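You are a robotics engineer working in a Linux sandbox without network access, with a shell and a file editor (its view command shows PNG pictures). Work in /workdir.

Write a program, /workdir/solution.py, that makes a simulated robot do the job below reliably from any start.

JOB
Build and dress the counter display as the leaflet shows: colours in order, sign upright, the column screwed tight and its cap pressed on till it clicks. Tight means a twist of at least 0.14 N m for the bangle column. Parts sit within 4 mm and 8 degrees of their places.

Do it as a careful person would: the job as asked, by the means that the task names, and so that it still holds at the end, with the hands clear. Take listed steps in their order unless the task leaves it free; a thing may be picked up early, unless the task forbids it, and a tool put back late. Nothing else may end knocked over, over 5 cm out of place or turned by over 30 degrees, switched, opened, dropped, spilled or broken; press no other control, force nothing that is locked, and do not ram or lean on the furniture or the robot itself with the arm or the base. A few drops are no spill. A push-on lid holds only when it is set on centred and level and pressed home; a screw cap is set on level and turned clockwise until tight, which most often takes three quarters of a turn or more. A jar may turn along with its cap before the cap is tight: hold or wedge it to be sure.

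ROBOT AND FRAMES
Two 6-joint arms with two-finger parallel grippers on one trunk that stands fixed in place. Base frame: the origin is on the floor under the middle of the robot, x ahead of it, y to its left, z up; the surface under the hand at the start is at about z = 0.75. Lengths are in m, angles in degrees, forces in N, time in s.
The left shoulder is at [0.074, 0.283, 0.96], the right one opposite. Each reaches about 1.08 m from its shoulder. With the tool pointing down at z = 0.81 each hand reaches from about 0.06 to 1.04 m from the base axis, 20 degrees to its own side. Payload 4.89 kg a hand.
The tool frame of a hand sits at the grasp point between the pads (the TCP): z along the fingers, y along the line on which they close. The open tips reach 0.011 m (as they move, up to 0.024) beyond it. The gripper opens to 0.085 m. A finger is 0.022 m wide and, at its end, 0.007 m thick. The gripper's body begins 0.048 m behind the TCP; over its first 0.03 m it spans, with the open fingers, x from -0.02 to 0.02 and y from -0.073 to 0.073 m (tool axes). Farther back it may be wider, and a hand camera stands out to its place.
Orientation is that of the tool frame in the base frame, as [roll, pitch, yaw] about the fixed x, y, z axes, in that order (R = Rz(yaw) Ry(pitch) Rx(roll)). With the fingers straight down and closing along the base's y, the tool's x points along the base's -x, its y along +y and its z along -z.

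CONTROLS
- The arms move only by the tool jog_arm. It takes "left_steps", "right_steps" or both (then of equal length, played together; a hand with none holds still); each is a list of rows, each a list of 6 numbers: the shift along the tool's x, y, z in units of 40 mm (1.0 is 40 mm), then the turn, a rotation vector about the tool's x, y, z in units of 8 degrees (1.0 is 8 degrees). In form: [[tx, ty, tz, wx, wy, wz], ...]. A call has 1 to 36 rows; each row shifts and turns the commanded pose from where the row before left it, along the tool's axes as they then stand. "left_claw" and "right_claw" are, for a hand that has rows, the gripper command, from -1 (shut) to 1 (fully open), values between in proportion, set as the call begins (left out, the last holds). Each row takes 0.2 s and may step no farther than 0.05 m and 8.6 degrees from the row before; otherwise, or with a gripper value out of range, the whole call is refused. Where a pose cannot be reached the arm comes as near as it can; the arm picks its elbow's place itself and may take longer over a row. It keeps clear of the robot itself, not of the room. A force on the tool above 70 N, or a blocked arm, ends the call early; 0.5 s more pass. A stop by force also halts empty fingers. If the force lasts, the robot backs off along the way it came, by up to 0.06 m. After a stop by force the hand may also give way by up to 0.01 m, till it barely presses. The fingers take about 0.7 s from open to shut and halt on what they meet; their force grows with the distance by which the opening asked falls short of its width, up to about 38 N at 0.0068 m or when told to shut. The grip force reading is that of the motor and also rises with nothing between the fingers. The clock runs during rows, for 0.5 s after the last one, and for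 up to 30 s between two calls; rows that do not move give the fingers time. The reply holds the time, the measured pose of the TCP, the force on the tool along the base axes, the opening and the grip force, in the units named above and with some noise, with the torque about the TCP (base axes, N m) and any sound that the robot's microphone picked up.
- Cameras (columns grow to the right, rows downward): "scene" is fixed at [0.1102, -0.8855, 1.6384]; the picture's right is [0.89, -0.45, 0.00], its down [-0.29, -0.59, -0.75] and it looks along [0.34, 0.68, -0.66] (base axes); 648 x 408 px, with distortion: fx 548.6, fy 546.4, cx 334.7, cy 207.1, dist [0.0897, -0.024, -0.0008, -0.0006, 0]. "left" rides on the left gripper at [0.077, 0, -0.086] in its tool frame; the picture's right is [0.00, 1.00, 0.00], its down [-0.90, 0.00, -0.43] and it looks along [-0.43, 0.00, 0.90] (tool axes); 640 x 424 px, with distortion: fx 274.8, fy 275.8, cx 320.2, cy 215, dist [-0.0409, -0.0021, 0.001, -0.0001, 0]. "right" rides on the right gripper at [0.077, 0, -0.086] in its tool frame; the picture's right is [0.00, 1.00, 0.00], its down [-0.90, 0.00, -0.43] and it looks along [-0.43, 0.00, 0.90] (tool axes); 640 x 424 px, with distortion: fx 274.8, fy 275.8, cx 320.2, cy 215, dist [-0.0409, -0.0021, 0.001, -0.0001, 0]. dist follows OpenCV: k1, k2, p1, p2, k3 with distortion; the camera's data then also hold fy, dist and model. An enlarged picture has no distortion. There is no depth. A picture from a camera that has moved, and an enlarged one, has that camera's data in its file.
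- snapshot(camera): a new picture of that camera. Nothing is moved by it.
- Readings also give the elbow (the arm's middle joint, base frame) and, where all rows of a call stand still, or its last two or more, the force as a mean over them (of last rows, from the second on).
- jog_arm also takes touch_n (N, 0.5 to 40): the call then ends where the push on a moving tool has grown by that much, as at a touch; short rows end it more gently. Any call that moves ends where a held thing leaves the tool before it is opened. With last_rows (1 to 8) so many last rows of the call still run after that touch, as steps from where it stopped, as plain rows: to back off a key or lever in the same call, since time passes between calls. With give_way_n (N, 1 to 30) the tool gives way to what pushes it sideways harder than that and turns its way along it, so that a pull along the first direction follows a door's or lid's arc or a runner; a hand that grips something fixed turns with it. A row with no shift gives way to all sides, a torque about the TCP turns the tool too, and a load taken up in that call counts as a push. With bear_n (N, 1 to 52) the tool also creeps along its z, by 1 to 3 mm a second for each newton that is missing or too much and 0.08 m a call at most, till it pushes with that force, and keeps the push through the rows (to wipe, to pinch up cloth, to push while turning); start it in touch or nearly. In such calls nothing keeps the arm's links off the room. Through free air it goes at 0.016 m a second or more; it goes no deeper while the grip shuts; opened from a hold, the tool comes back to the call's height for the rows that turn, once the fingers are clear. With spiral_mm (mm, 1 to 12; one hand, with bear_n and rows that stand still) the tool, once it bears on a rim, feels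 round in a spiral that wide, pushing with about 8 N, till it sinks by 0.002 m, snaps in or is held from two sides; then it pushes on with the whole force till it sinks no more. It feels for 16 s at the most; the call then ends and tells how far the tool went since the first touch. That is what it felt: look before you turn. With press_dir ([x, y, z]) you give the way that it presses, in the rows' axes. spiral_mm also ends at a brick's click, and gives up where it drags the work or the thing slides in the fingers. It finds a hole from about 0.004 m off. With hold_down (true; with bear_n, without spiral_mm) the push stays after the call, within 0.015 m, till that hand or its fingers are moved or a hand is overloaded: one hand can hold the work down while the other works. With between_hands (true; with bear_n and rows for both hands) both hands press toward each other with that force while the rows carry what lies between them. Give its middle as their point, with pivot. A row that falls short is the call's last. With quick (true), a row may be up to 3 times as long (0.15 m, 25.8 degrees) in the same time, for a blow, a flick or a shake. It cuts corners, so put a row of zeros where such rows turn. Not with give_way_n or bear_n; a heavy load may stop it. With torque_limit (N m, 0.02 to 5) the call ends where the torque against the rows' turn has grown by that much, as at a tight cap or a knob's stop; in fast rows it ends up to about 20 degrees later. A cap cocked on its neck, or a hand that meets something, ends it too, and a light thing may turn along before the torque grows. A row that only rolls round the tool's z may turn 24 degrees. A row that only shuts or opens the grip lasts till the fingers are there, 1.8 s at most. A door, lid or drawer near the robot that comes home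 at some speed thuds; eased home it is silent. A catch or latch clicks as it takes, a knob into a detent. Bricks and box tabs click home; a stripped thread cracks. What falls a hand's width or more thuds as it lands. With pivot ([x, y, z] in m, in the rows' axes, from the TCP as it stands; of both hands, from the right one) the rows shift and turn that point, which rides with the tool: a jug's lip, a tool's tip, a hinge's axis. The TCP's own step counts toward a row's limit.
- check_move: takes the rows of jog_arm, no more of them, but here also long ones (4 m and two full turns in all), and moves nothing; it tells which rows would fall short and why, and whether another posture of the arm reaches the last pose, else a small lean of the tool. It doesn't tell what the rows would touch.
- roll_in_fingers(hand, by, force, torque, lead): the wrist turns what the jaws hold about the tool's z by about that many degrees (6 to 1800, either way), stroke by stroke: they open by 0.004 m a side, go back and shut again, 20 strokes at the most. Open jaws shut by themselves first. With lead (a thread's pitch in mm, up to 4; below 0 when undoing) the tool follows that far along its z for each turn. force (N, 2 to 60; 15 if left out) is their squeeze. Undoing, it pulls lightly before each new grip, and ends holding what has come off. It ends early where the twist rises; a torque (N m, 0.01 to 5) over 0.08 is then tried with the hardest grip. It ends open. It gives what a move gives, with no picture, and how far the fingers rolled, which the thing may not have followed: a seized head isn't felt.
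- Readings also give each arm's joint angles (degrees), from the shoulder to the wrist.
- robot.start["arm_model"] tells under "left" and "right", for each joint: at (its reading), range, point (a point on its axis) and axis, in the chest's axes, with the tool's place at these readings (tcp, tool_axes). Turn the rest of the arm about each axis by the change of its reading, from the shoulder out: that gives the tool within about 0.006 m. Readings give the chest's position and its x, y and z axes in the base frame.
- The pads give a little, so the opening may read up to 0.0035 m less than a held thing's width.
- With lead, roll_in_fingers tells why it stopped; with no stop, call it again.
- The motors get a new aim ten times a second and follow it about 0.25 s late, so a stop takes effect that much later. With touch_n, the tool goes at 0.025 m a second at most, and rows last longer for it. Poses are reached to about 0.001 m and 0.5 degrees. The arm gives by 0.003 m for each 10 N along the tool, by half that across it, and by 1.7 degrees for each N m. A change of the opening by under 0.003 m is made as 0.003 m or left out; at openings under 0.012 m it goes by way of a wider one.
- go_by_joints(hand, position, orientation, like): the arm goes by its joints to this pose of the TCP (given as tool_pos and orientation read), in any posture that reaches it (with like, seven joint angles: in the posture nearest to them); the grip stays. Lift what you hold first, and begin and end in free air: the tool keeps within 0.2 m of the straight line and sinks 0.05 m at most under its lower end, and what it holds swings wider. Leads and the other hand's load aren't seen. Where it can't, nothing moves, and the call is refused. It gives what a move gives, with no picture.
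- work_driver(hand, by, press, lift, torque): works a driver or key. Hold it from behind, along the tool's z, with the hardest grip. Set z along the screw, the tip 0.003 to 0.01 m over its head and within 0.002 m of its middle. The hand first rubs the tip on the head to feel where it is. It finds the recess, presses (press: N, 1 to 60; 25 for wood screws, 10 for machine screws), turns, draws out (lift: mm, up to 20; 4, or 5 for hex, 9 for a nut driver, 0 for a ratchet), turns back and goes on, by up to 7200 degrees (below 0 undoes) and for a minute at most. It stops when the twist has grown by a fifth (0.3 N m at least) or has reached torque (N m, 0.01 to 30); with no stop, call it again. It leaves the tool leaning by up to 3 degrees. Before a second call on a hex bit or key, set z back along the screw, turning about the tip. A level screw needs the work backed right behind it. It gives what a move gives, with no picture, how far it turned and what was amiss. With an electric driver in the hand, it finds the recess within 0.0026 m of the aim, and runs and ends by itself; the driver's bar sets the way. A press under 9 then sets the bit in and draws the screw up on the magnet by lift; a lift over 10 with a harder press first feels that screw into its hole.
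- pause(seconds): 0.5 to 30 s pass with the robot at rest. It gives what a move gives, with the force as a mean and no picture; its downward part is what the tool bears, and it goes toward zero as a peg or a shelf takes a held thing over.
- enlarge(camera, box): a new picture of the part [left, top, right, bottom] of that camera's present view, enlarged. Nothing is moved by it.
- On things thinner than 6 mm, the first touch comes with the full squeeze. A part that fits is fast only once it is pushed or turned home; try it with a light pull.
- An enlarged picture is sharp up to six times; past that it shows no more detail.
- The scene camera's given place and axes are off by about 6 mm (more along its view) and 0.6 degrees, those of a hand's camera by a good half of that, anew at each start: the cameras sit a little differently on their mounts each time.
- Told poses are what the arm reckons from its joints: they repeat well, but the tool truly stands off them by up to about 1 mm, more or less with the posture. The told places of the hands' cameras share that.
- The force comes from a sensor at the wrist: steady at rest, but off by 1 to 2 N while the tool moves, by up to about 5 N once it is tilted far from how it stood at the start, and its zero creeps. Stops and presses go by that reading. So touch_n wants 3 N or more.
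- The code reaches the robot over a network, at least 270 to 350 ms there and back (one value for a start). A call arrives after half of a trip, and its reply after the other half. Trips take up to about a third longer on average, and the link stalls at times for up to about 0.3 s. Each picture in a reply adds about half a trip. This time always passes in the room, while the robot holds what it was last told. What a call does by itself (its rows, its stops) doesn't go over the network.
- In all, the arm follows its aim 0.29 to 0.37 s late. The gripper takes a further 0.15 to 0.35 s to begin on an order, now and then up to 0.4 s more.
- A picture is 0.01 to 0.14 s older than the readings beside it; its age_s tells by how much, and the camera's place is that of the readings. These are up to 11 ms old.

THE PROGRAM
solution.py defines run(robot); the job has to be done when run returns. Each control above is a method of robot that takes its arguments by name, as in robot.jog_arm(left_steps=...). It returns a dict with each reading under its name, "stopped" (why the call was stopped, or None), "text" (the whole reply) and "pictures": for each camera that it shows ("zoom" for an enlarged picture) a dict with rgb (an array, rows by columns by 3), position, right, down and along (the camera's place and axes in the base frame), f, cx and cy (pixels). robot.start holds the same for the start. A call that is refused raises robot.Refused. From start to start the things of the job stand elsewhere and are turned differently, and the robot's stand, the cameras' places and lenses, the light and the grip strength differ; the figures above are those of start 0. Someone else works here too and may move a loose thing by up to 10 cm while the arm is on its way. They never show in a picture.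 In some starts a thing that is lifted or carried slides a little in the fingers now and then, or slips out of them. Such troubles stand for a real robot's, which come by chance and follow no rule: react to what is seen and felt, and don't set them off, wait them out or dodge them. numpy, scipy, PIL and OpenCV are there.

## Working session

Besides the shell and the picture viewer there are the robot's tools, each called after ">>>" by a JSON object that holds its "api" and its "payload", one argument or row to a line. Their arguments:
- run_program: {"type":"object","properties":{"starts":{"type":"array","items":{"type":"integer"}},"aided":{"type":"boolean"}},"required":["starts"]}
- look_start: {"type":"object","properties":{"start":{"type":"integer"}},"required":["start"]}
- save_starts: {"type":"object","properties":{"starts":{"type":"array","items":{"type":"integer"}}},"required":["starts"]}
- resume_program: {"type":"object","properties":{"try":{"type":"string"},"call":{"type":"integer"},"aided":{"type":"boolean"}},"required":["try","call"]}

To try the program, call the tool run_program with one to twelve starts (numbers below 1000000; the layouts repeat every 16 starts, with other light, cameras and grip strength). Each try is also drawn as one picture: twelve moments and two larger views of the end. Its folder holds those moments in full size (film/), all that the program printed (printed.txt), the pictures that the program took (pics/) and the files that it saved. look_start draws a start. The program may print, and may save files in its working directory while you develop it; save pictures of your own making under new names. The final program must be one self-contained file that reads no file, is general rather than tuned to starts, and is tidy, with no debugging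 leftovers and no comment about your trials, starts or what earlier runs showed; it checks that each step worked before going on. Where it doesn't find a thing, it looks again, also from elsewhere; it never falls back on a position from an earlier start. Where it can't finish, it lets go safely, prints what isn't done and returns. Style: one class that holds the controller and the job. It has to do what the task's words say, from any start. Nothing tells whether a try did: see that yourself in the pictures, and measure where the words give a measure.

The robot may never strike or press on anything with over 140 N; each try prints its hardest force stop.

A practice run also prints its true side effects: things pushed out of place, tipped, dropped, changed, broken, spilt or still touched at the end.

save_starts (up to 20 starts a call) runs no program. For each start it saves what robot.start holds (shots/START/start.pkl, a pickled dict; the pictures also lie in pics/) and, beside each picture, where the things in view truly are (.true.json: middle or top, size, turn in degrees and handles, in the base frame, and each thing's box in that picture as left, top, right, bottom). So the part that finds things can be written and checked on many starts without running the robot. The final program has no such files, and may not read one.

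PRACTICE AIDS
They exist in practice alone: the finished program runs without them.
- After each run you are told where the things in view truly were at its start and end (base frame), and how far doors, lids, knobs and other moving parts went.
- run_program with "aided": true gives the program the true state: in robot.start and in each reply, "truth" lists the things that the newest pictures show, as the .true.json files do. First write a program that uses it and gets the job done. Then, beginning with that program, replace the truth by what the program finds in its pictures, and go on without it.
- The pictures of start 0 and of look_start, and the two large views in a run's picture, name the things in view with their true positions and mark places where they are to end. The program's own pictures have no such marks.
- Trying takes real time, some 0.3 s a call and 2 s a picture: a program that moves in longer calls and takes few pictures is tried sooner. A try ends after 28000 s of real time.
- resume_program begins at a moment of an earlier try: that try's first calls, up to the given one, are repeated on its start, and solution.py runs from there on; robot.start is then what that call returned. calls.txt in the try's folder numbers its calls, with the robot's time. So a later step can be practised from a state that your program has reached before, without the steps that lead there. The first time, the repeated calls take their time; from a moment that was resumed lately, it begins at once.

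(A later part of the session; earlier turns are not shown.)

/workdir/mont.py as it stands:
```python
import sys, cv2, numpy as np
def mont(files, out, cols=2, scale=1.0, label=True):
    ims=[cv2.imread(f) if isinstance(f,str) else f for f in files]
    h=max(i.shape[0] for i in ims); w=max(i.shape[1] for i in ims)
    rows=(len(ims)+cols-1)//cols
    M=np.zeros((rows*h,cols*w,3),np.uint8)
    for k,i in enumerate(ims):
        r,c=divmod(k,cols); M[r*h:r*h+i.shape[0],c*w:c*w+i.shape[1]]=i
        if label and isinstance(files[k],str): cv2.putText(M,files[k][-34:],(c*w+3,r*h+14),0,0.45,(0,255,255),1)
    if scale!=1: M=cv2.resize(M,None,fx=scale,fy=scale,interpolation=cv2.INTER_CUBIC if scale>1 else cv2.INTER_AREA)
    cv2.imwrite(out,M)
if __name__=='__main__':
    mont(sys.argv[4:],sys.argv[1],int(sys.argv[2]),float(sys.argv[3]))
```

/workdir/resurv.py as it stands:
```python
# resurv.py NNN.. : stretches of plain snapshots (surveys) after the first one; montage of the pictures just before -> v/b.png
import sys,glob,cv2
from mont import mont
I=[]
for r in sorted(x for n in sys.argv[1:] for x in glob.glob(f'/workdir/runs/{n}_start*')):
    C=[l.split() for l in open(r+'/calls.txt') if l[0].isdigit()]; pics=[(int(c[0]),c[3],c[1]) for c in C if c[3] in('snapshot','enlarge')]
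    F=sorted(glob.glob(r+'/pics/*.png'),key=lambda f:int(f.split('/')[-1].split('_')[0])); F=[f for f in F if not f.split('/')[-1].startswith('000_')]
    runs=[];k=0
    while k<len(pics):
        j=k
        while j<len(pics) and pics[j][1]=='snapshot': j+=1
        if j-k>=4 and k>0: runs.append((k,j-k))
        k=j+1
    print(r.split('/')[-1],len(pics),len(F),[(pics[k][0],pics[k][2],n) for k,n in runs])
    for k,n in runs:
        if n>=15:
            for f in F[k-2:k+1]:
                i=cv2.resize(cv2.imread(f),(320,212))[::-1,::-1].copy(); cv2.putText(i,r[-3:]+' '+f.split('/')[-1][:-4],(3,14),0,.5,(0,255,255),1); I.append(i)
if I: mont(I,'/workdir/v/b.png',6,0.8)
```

>>> {"api": "run_program", "payload": {
  "starts": [118,119,120,121,122,123]
}}

```text
start 118: the program ran to its end; ended at 1817 s after 736 calls; force stops 0; side effects: none; picture: runs/041_start118/film.png
truly, at the start (base frame, m): short ring post middle [0.691, 0.199, 0.761], turned 94.0 degrees; resin ring middle [0.525, 0.388, 0.767], turned 76.0 degrees; medium ring post middle [0.615, 0.251, 0.797], turned -90.0 degrees; resin ring middle [0.366, 0.4, 0.767], turned -15.0 degrees; tall ring post middle [0.442, 0.44, 0.79], turned -171.0 degrees; resin ring middle [0.433, 0.37, 0.767], turned 18.0 degrees; medium ring post middle [0.685, 0.292, 0.766], turned -29.0 degrees; resin ring middle [0.36, 0.339, 0.767], turned 173.0 degrees; short ring post middle [0.56, 0.251, 0.79], turned -90.0 degrees; resin ring middle [0.35, 0.121, 0.767], turned 160.0 degrees; sign holder middle [0.56, 0.37, 0.812], turned -90.0 degrees; sign holder middle [0.56, 0.31, 0.812], turned -90.0 degrees; display sign middle [0.395, 0.05, 0.794], turned -90.0 degrees; small resin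 bangle middle [0.515, -0.305, 0.769], turned 92.0 degrees; small resin bangle middle [0.368, -0.167, 0.769], turned -108.0 degrees; small resin bangle middle [0.335, -0.073, 0.766], turned -3.0 degrees
truly, at the end (base frame, m): short ring post middle [0.506, -0.001, 0.796], turned -42.0 degrees; resin ring middle [0.505, 0.175, 0.801], turned 27.0 degrees; medium ring post middle [0.505, 0.131, 0.803], turned -135.0 degrees; resin ring middle [0.505, 0.131, 0.815], turned -68.0 degrees; tall ring post middle [0.505, 0.087, 0.81], turned 143.0 degrees; resin ring middle [0.505, 0.086, 0.829], turned 15.0 degrees; medium ring post middle [0.506, 0.043, 0.803], turned 102.0 degrees; resin ring middle [0.505, 0.042, 0.815], turned 135.0 degrees; short ring post middle [0.506, 0.175, 0.796], turned -93.0 degrees; resin ring middle [0.506, -0.002, 0.801], turned 113.0 degrees; sign holder middle [0.591, 0.009, 0.818], turned -90.0 degrees; sign holder middle [0.59, 0.165, 0.818], turned -90.0 degrees; display sign middle [0.591, 0.088, 0.876], turned -90.0 degrees; small resin bangle middle [0.551, -0.057, 0.789], turned 88.0 degrees; small resin bangle middle [0.552, -0.057, 0.803], turned -103.0 degrees; small resin bangle middle [0.552, -0.057, 0.817], turned -3.0 degrees
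The display is built and dressed.

start 119: the program ran to its end; ended at 1977 s after 784 calls; force stops 0; side effects: none; picture: runs/041_start119/film.png
truly, at the start (base frame, m): short ring post middle [0.807, 0.164, 0.788], turned -167.0 degrees; resin ring middle [0.561, 0.304, 0.767], turned -13.0 degrees; medium ring post middle [0.8, 0.225, 0.795], turned -107.0 degrees; resin ring middle [0.605, 0.258, 0.767], turned 48.0 degrees; tall ring post middle [0.58, 0.35, 0.802], turned 68.0 degrees; resin ring middle [0.47, 0.156, 0.755], turned 24.0 degrees; medium ring post middle [0.865, 0.278, 0.783], turned -153.0 degrees; resin ring middle [0.489, -0.082, 0.763], turned 114.0 degrees; short ring post middle [0.799, 0.091, 0.788], turned 11.0 degrees; resin ring middle [0.693, 0.385, 0.755], turned -88.0 degrees; sign holder middle [0.71, 0.32, 0.812], turned -90.0 degrees; sign holder middle [0.71, 0.26, 0.812], turned -90.0 degrees; display sign middle [0.545, 0.0, 0.794], turned -90.0 degrees; small resin bangle middle [0.5, -0.225, 0.769], turned 95.0 degrees; small resin bangle middle [0.575, -0.215, 0.769], turned -90.0 degrees; small resin bangle middle [0.517, -0.359, 0.769], turned 84.0 degrees
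truly, at the end (base frame, m): short ring post middle [0.654, -0.05, 0.796], turned -147.0 degrees; resin ring middle [0.655, 0.125, 0.801], turned 30.0 degrees; medium ring post middle [0.655, 0.082, 0.803], turned -68.0 degrees; resin ring middle [0.655, 0.082, 0.815], turned 92.0 degrees; tall ring post middle [0.654, 0.038, 0.81], turned 121.0 degrees; resin ring middle [0.654, 0.038, 0.829], turned 30.0 degrees; medium ring post middle [0.654, -0.006, 0.803], turned -115.0 degrees; resin ring middle [0.653, -0.005, 0.815], turned 167.0 degrees; short ring post middle [0.655, 0.126, 0.796], turned 147.0 degrees; resin ring middle [0.654, -0.05, 0.801], turned -45.0 degrees; sign holder middle [0.739, -0.041, 0.818], turned -90.0 degrees; sign holder middle [0.741, 0.115, 0.818], turned -90.0 degrees; display sign middle [0.74, 0.037, 0.876], turned -90.0 degrees; small resin bangle middle [0.699, -0.107, 0.789], turned 93.0 degrees; small resin bangle middle [0.698, -0.106, 0.803], turned -86.0 degrees; small resin bangle middle [0.698, -0.106, 0.817], turned 24.0 degrees
The display is built and dressed.

start 120: the program ran to its end; ended at 2622 s after 1006 calls; force stops 0; side effects: none; picture: runs/041_start120/film.png
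truly, at the start (base frame, m): short ring post middle [0.599, 0.013, 0.788], turned 76.0 degrees; resin ring middle [0.426, 0.233, 0.767], turned 176.0 degrees; medium ring post middle [0.657, 0.215, 0.783], turned 89.0 degrees; resin ring middle [0.27, 0.136, 0.755], turned 86.0 degrees; tall ring post middle [0.38, 0.102, 0.802], turned -157.0 degrees; resin ring middle [0.443, 0.315, 0.767], turned 23.0 degrees; medium ring post middle [0.635, 0.157, 0.766], turned 106.0 degrees; resin ring middle [0.288, 0.255, 0.763], turned 165.0 degrees; short ring post middle [0.62, 0.113, 0.776], turned -8.0 degrees; resin ring middle [0.362, 0.302, 0.767], turned -70.0 degrees; sign holder middle [0.51, 0.27, 0.812], turned -90.0 degrees; sign holder middle [0.51, 0.21, 0.812], turned -90.0 degrees; display sign middle [0.345, -0.05, 0.794], turned -90.0 degrees; small resin bangle middle [0.442, -0.367, 0.769], turned 123.0 degrees; small resin bangle middle [0.49, -0.257, 0.769], turned -155.0 degrees; small resin bangle middle [0.328, -0.423, 0.768], turned -86.0 degrees
truly, at the end (base frame, m): short ring post middle [0.456, -0.1, 0.796], turned -76.0 degrees; resin ring middle [0.455, 0.075, 0.801], turned 129.0 degrees; medium ring post middle [0.456, -0.056, 0.803], turned 40.0 degrees; resin ring middle [0.455, 0.032, 0.815], turned 44.0 degrees; tall ring post middle [0.455, -0.011, 0.81], turned 165.0 degrees; resin ring middle [0.455, -0.012, 0.829], turned 23.0 degrees; medium ring post middle [0.456, 0.033, 0.803], turned 110.0 degrees; resin ring middle [0.456, -0.057, 0.815], turned -102.0 degrees; short ring post middle [0.456, 0.076, 0.796], turned 53.0 degrees; resin ring middle [0.457, -0.1, 0.801], turned -113.0 degrees; sign holder middle [0.542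, -0.089, 0.818], turned -90.0 degrees; sign holder middle [0.541, 0.067, 0.818], turned -90.0 degrees; display sign middle [0.541, -0.012, 0.876], turned -90.0 degrees; small resin bangle middle [0.501, -0.156, 0.789], turned 123.0 degrees; small resin bangle middle [0.502, -0.157, 0.803], turned -145.0 degrees; small resin bangle middle [0.502, -0.157, 0.817], turned 2.0 degrees
The display is built and dressed.

start 121: the program ran to its end; ended at 2011 s after 801 calls; force stops 0; side effects: none; picture: runs/041_start121/film.png
truly, at the start (base frame, m): short ring post middle [0.704, 0.098, 0.788], turned -95.0 degrees; resin ring middle [0.387, -0.008, 0.762], turned 86.0 degrees; medium ring post middle [0.72, -0.015, 0.783], turned -18.0 degrees; resin ring middle [0.567, 0.179, 0.767], turned 57.0 degrees; tall ring post middle [0.457, 0.212, 0.802], turned 150.0 degrees; resin ring middle [0.389, 0.238, 0.763], turned 56.0 degrees; medium ring post middle [0.665, 0.194, 0.797], turned -90.0 degrees; resin ring middle [0.536, 0.246, 0.767], turned 178.0 degrees; short ring post middle [0.712, 0.172, 0.788], turned -114.0 degrees; resin ring middle [0.721, 0.307, 0.763], turned -103.0 degrees; sign holder middle [0.61, 0.27, 0.812], turned -90.0 degrees; sign holder middle [0.61, 0.21, 0.812], turned -90.0 degrees; display sign middle [0.445, -0.05, 0.794], turned -90.0 degrees; small resin bangle middle [0.632, -0.385, 0.769], turned 141.0 degrees; small resin bangle middle [0.388, -0.157, 0.767], turned -170.0 degrees; small resin bangle middle [0.468, -0.319, 0.769], turned 81.0 degrees
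truly, at the end (base frame, m): short ring post middle [0.556, 0.075, 0.796], turned -76.0 degrees; resin ring middle [0.555, 0.074, 0.801], turned 39.0 degrees; medium ring post middle [0.556, 0.03, 0.803], turned 4.0 degrees; resin ring middle [0.556, 0.03, 0.815], turned 19.0 degrees; tall ring post middle [0.555, -0.014, 0.81], turned 111.0 degrees; resin ring middle [0.555, -0.014, 0.829], turned 138.0 degrees; medium ring post middle [0.556, -0.058, 0.803], turned -135.0 degrees; resin ring middle [0.556, -0.057, 0.815], turned 131.0 degrees; short ring post middle [0.556, -0.101, 0.796], turned -137.0 degrees; resin ring middle [0.556, -0.101, 0.801], turned -153.0 degrees; sign holder middle [0.641, -0.092, 0.818], turned -90.0 degrees; sign holder middle [0.641, 0.064, 0.818], turned -90.0 degrees; display sign middle [0.641, -0.013, 0.876], turned -90.0 degrees; small resin bangle middle [0.601, -0.157, 0.789], turned 141.0 degrees; small resin bangle middle [0.6, -0.157, 0.803], turned -169.0 degrees; small resin bangle middle [0.6, -0.157, 0.817], turned 86.0 degrees
The display is built and dressed.

start 122: the program ran to its end; ended at 2213 s after 861 calls; force stops 0; side effects: none; picture: runs/041_start122/film.png
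truly, at the start (base frame, m): short ring post middle [0.712, 0.242, 0.788], turned 111.0 degrees; resin ring middle [0.45, 0.306, 0.767], turned -116.0 degrees; medium ring post middle [0.665, 0.201, 0.797], turned -90.0 degrees; resin ring middle [0.4, 0.328, 0.767], turned 54.0 degrees; tall ring post middle [0.572, 0.186, 0.802], turned 101.0 degrees; resin ring middle [0.496, 0.314, 0.767], turned -15.0 degrees; medium ring post middle [0.707, 0.285, 0.795], turned 106.0 degrees; resin ring middle [0.449, 0.156, 0.767], turned 151.0 degrees; short ring post middle [0.721, 0.148, 0.776], turned -10.0 degrees; resin ring middle [0.631, 0.376, 0.763], turned 48.0 degrees; sign holder middle [0.61, 0.32, 0.812], turned -90.0 degrees; sign holder middle [0.61, 0.26, 0.812], turned -90.0 degrees; display sign middle [0.445, 0.0, 0.794], turned -90.0 degrees; small resin bangle middle [0.533, -0.384, 0.765], turned -141.0 degrees; small resin bangle middle [0.401, -0.226, 0.769], turned -92.0 degrees; small resin bangle middle [0.43, -0.34, 0.769], turned -155.0 degrees
truly, at the end (base frame, m): short ring post middle [0.555, 0.125, 0.796], turned 37.0 degrees; resin ring middle [0.555, 0.125, 0.801], turned -162.0 degrees; medium ring post middle [0.555, 0.082, 0.803], turned -138.0 degrees; resin ring middle [0.555, 0.082, 0.815], turned 14.0 degrees; tall ring post middle [0.556, 0.037, 0.81], turned 62.0 degrees; resin ring middle [0.555, 0.037, 0.829], turned -8.0 degrees; medium ring post middle [0.555, -0.007, 0.803], turned 62.0 degrees; resin ring middle [0.555, -0.007, 0.815], turned 109.0 degrees; short ring post middle [0.555, -0.051, 0.796], turned -128.0 degrees; resin ring middle [0.556, -0.052, 0.801], turned -121.0 degrees; sign holder middle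 [0.64, -0.041, 0.818], turned -90.0 degrees; sign holder middle [0.641, 0.115, 0.818], turned -90.0 degrees; display sign middle [0.64, 0.036, 0.876], turned -90.0 degrees; small resin bangle middle [0.6, -0.109, 0.789], turned -45.0 degrees; small resin bangle middle [0.6, -0.106, 0.803], turned -95.0 degrees; small resin bangle middle [0.6, -0.106, 0.817], turned -154.0 degrees
The display is built and dressed.

start 123: the program ran to its end; ended at 1796 s after 729 calls; force stops 0; side effects: none; picture: runs/041_start123/film.png
truly, at the start (base frame, m): short ring post middle [0.713, 0.295, 0.776], turned -123.0 degrees; resin ring middle [0.493, 0.403, 0.767], turned 31.0 degrees; medium ring post middle [0.703, 0.219, 0.761], turned -83.0 degrees; resin ring middle [0.324, 0.155, 0.755], turned 6.0 degrees; tall ring post middle [0.511, 0.236, 0.802], turned 34.0 degrees; resin ring middle [0.448, 0.4, 0.767], turned -95.0 degrees; medium ring post middle [0.655, 0.311, 0.795], turned 48.0 degrees; resin ring middle [0.331, 0.043, 0.755], turned 57.0 degrees; short ring post middle [0.652, 0.062, 0.788], turned -126.0 degrees; resin ring middle [0.387, 0.372, 0.767], turned 165.0 degrees; sign holder middle [0.56, 0.37, 0.812], turned -90.0 degrees; sign holder middle [0.56, 0.31, 0.812], turned -90.0 degrees; display sign middle [0.395, 0.05, 0.794], turned -90.0 degrees; small resin bangle middle [0.458, -0.304, 0.769], turned -140.0 degrees; small resin bangle middle [0.331, -0.187, 0.765], turned -164.0 degrees; small resin bangle middle [0.357, -0.332, 0.764], turned 2.0 degrees
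truly, at the end (base frame, m): short ring post middle [0.506, 0.0, 0.796], turned -141.0 degrees; resin ring middle [0.505, 0.176, 0.801], turned -11.0 degrees; medium ring post middle [0.506, 0.044, 0.803], turned -116.0 degrees; resin ring middle [0.506, 0.132, 0.815], turned -36.0 degrees; tall ring post middle [0.506, 0.088, 0.81], turned -7.0 degrees; resin ring middle [0.506, 0.088, 0.829], turned -92.0 degrees; medium ring post middle [0.506, 0.131, 0.803], turned 2.0 degrees; resin ring middle [0.506, 0.044, 0.815], turned 109.0 degrees; short ring post middle [0.506, 0.176, 0.796], turned 129.0 degrees; resin ring middle [0.506, 0.0, 0.801], turned 125.0 degrees; sign holder middle [0.591, 0.01, 0.818], turned -90.0 degrees; sign holder middle [0.591, 0.166, 0.818], turned -90.0 degrees; display sign middle [0.591, 0.088, 0.876], turned -90.0 degrees; small resin bangle middle [0.552, -0.057, 0.789], turned -146.0 degrees; small resin bangle middle [0.55, -0.057, 0.803], turned -165.0 degrees; small resin bangle middle [0.552, -0.057, 0.817], turned -70.0 degrees
The display is built and dressed.
```

```bash
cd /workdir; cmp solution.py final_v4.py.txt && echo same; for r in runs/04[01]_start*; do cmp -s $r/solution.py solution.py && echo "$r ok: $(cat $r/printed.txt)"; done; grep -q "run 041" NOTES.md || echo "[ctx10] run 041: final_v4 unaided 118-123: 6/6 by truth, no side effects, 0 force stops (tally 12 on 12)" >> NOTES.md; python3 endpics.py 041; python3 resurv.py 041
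```

```text
same
runs/040_start112 ok: The display is built and dressed.
runs/040_start113 ok: The display is built and dressed.
runs/040_start114 ok: The display is built and dressed.
runs/040_start115 ok: The display is built and dressed.
runs/040_start116 ok: The display is built and dressed.
runs/040_start117 ok: The display is built and dressed.
runs/041_start118 ok: The display is built and dressed.
runs/041_start119 ok: The display is built and dressed.
runs/041_start120 ok: The display is built and dressed.
runs/041_start121 ok: The display is built and dressed.
runs/041_start122 ok: The display is built and dressed.
runs/041_start123 ok: The display is built and dressed.
041_start118 220 220 []
041_start119 246 246 [(379, '989.5', 24)]
041_start120 345 345 [(111, '274.5', 24), (379, '978.7', 47), (689, '1814.0', 20)]
041_start121 255 255 [(84, '212.6', 23)]
041_start122 282 282 [(188, '476.0', 24), (499, '1293.9', 24)]
041_start123 223 223 []
```

View /workdir/v/a.png

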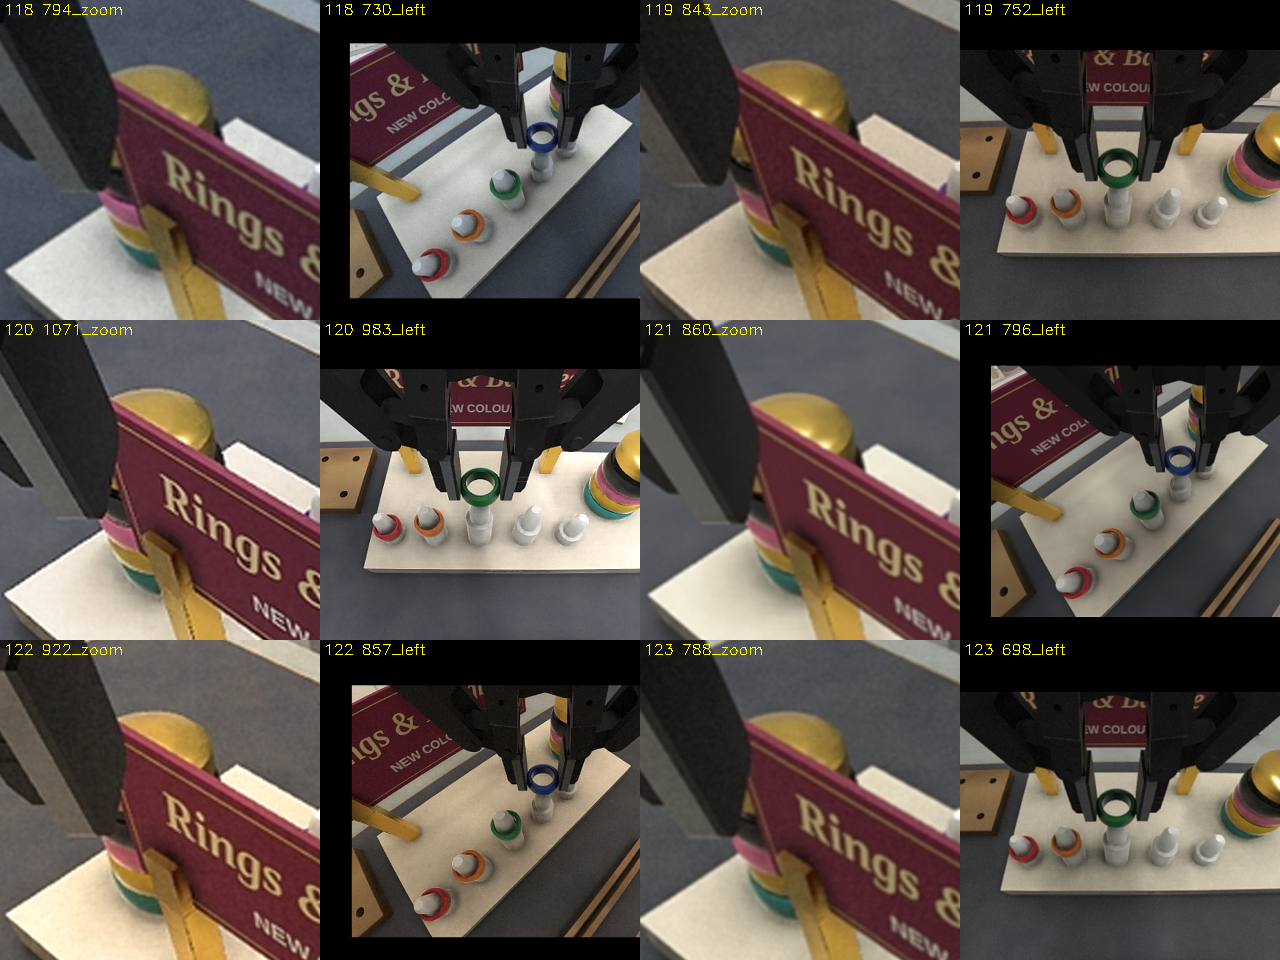

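```bash
cd /workdir; python3 - <<'E'
import cv2,glob
from mont import mont
EP=[('119',379),('120',111),('120',379),('120',689),('121',84),('122',188),('122',499)]
I=[]
for s,call in EP:
    r=f'runs/041_start{s}'
    C=[l.split() for l in open(r+'/calls.txt') if l[0].isdigit()]; pics=[int(c[0]) for c in C if c[3] in('snapshot','enlarge')]
    F=[f for f in sorted(glob.glob(r+'/pics/*.png'),key=lambda f:int(f.split('/')[-1].split('_')[0])) if not f.split('/')[-1].startswith('000_')]
    k=pics.index(call)
    print(s,call,'calls of the pictures before:',pics[k-5:k+1],[f.split('/')[-1][:-4] for f in F[k-5:k+1]])
    print('    ',' '.join(f"{c[0]}:{c[1]}:{c[3][:4]}" for c in C if pics[k-1]<=int(c[0])<=call))
    for f in (F[k-1],F[k],F[k+2]):
        i=cv2.imread(f); i=cv2.resize(i,(640,424))[::-1,::-1].copy(); cv2.putText(i,s+' '+f.split('/')[-1][:-4],(3,18),0,.7,(0,255,255),2); I.append(i)
mont(I[:12],'v/a.png',3,0.8); mont(I[12:],'v/b.png',3,0.8)
E
```

```text
119 379 calls of the pictures before: [361, 363, 365, 367, 370, 379] ['409_zoom', '411_zoom', '413_zoom', '415_zoom', '418_zoom', '428_right']
     370:966.5:enla 371:969.1:jog_ 372:971.9:jog_ 373:974.0:jog_ 374:978.5:jog_ 375:981.3:jog_ 376:983.2:jog_ 377:985.8:jog_ 378:989.2:jog_ 379:989.5:snap
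120 111 calls of the pictures before: [92, 94, 96, 98, 101, 111] ['116_zoom', '118_zoom', '121_zoom', '123_zoom', '126_zoom', '138_left']
     101:248.6:enla 102:251.2:jog_ 103:254.0:jog_ 104:256.0:jog_ 105:260.6:jog_ 106:262.5:jog_ 107:264.7:jog_ 108:267.3:jog_ 109:269.0:jog_ 110:274.2:jog_ 111:274.5:snap
120 379 calls of the pictures before: [361, 363, 365, 367, 370, 379] ['409_zoom', '411_zoom', '413_zoom', '415_zoom', '418_zoom', '428_right']
     370:956.5:enla 371:959.1:jog_ 372:962.0:jog_ 373:964.0:jog_ 374:968.5:jog_ 375:970.0:jog_ 376:972.0:jog_ 377:974.6:jog_ 378:978.4:jog_ 379:978.7:snap
120 689 calls of the pictures before: [678, 680, 683, 685, 687, 689] ['738_zoom', '740_zoom', '743_zoom', '745_zoom', '747_zoom', '749_right']
     687:1808.1:enla 688:1813.7:jog_ 689:1814.0:snap
121 84 calls of the pictures before: [74, 76, 78, 80, 82, 84] ['094_zoom', '096_zoom', '099_zoom', '101_zoom', '104_zoom', '106_left']
     82:206.5:enla 83:212.2:jog_ 84:212.6:snap
122 188 calls of the pictures before: [161, 167, 174, 176, 179, 188] ['194_zoom', '201_zoom', '208_zoom', '211_zoom', '214_zoom', '224_right']
     179:453.1:enla 180:455.9:jog_ 181:458.6:jog_ 182:460.9:jog_ 183:465.5:jog_ 184:467.0:jog_ 185:469.2:jog_ 186:471.9:jog_ 187:475.6:jog_ 188:476.0:snap
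122 499 calls of the pictures before: [480, 482, 485, 487, 490, 499] ['533_zoom', '535_zoom', '538_zoom', '540_zoom', '543_zoom', '552_left']
     490:1269.7:enla 491:1272.4:jog_ 492:1275.2:jog_ 493:1277.4:jog_ 494:1282.0:jog_ 495:1284.2:jog_ 496:1286.3:jog_ 497:1288.9:jog_ 498:1293.5:jog_ 499:1293.9:snap
```

View /workdir/v/a.png

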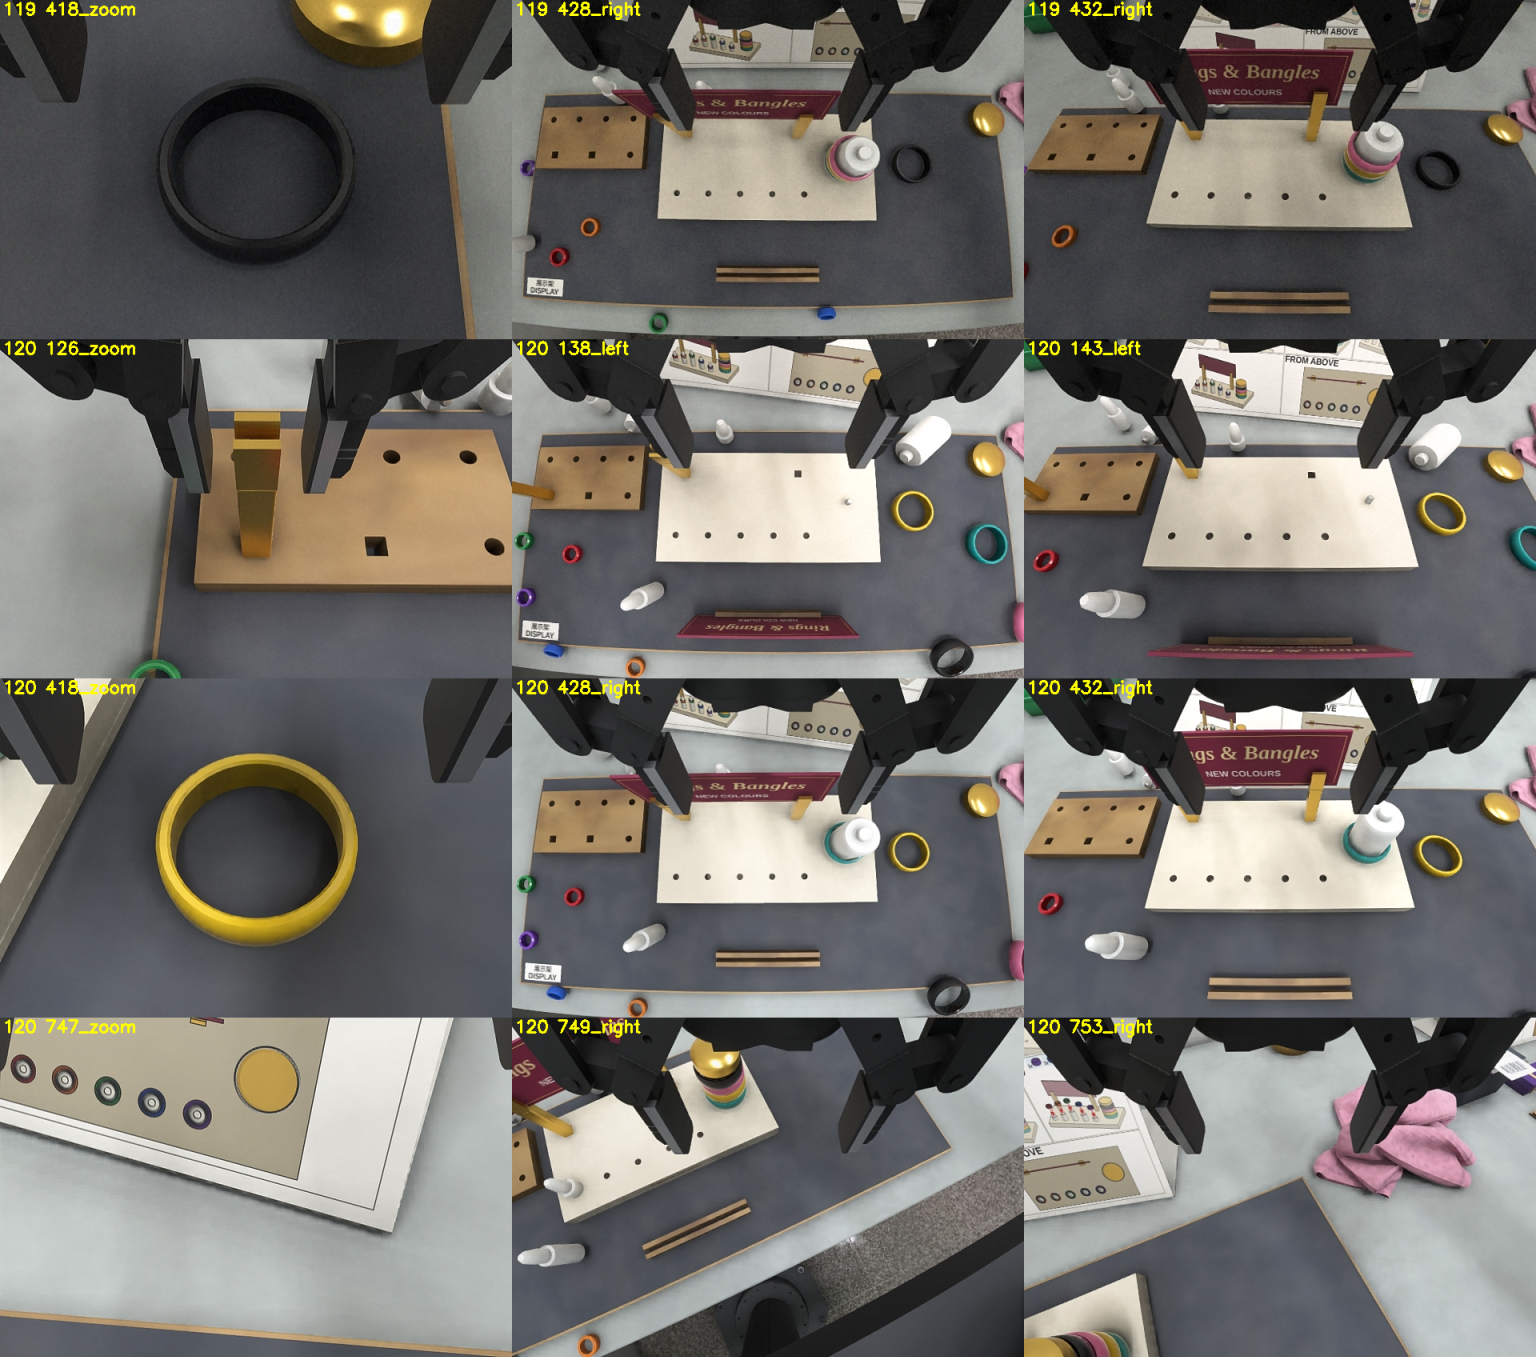

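View /workdir/v/b.png

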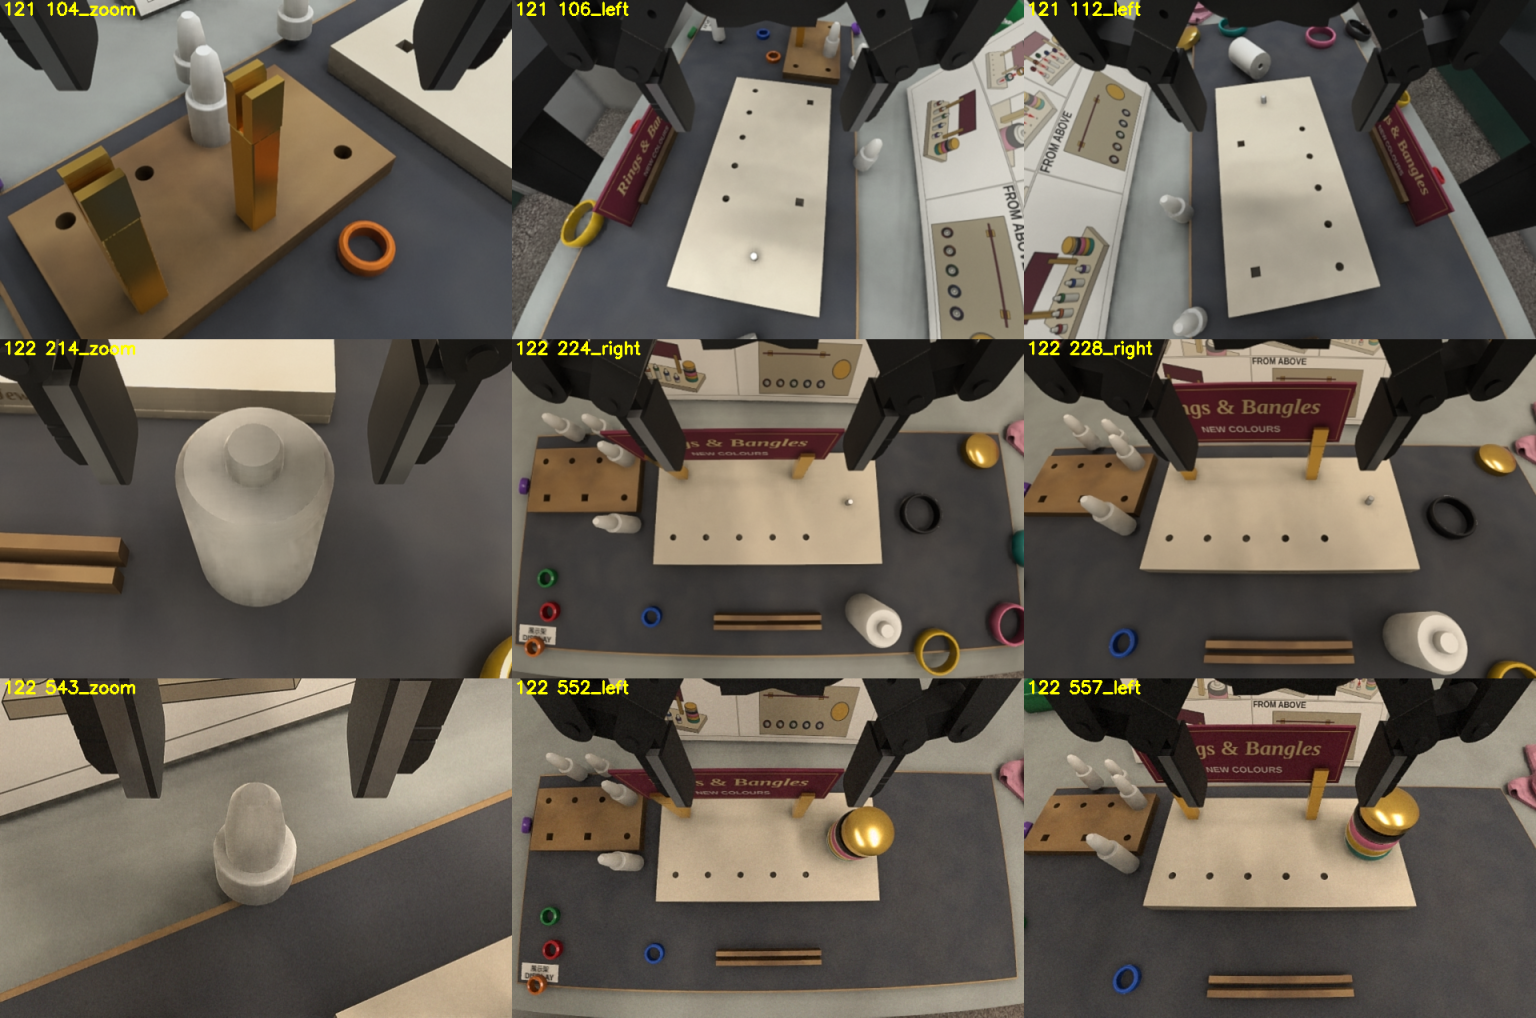

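```bash
cd /workdir; cmp solution.py runs/041_start123/solution.py && echo "same as last run"; grep -nE "open\(|pickle|truth|#D|imwrite|\.save\(|TODO|aided|start [0-9]|run [0-9]" solution.py; echo "classes:"; grep -n "^class \|^def run\|^import\|^from" solution.py; grep -n "print(" solution.py; awk 'length>120' solution.py | wc -l; grep -n "clicked" solution.py
```

```text
same as last run
classes:
7:import functools
8:import itertools
9:from types import SimpleNamespace as Record
11:import cv2
12:import numpy as np
13:from scipy import ndimage
14:from scipy.optimize import least_squares
15:from scipy.spatial.transform import Rotation
447:class DisplayBuilder:
1885:def run(robot):
1880:                print(f"Stopped: {trouble}")
1882:        print("Not done: " + ", ".join(undone) if undone else "The display is built and dressed.")
0
469:        self.clicked = self.disturbed = False
561:            self.clicked |= "heard: snap" in reply["text"]
1780:        """Presses on the middle of the cap with the shut fingers, harder each time; tells whether it clicked."""
1787:            if not self.clicked:
1790:        return self.clicked
1820:        step.part, self.shunned, self.clicked = part, [], False
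```

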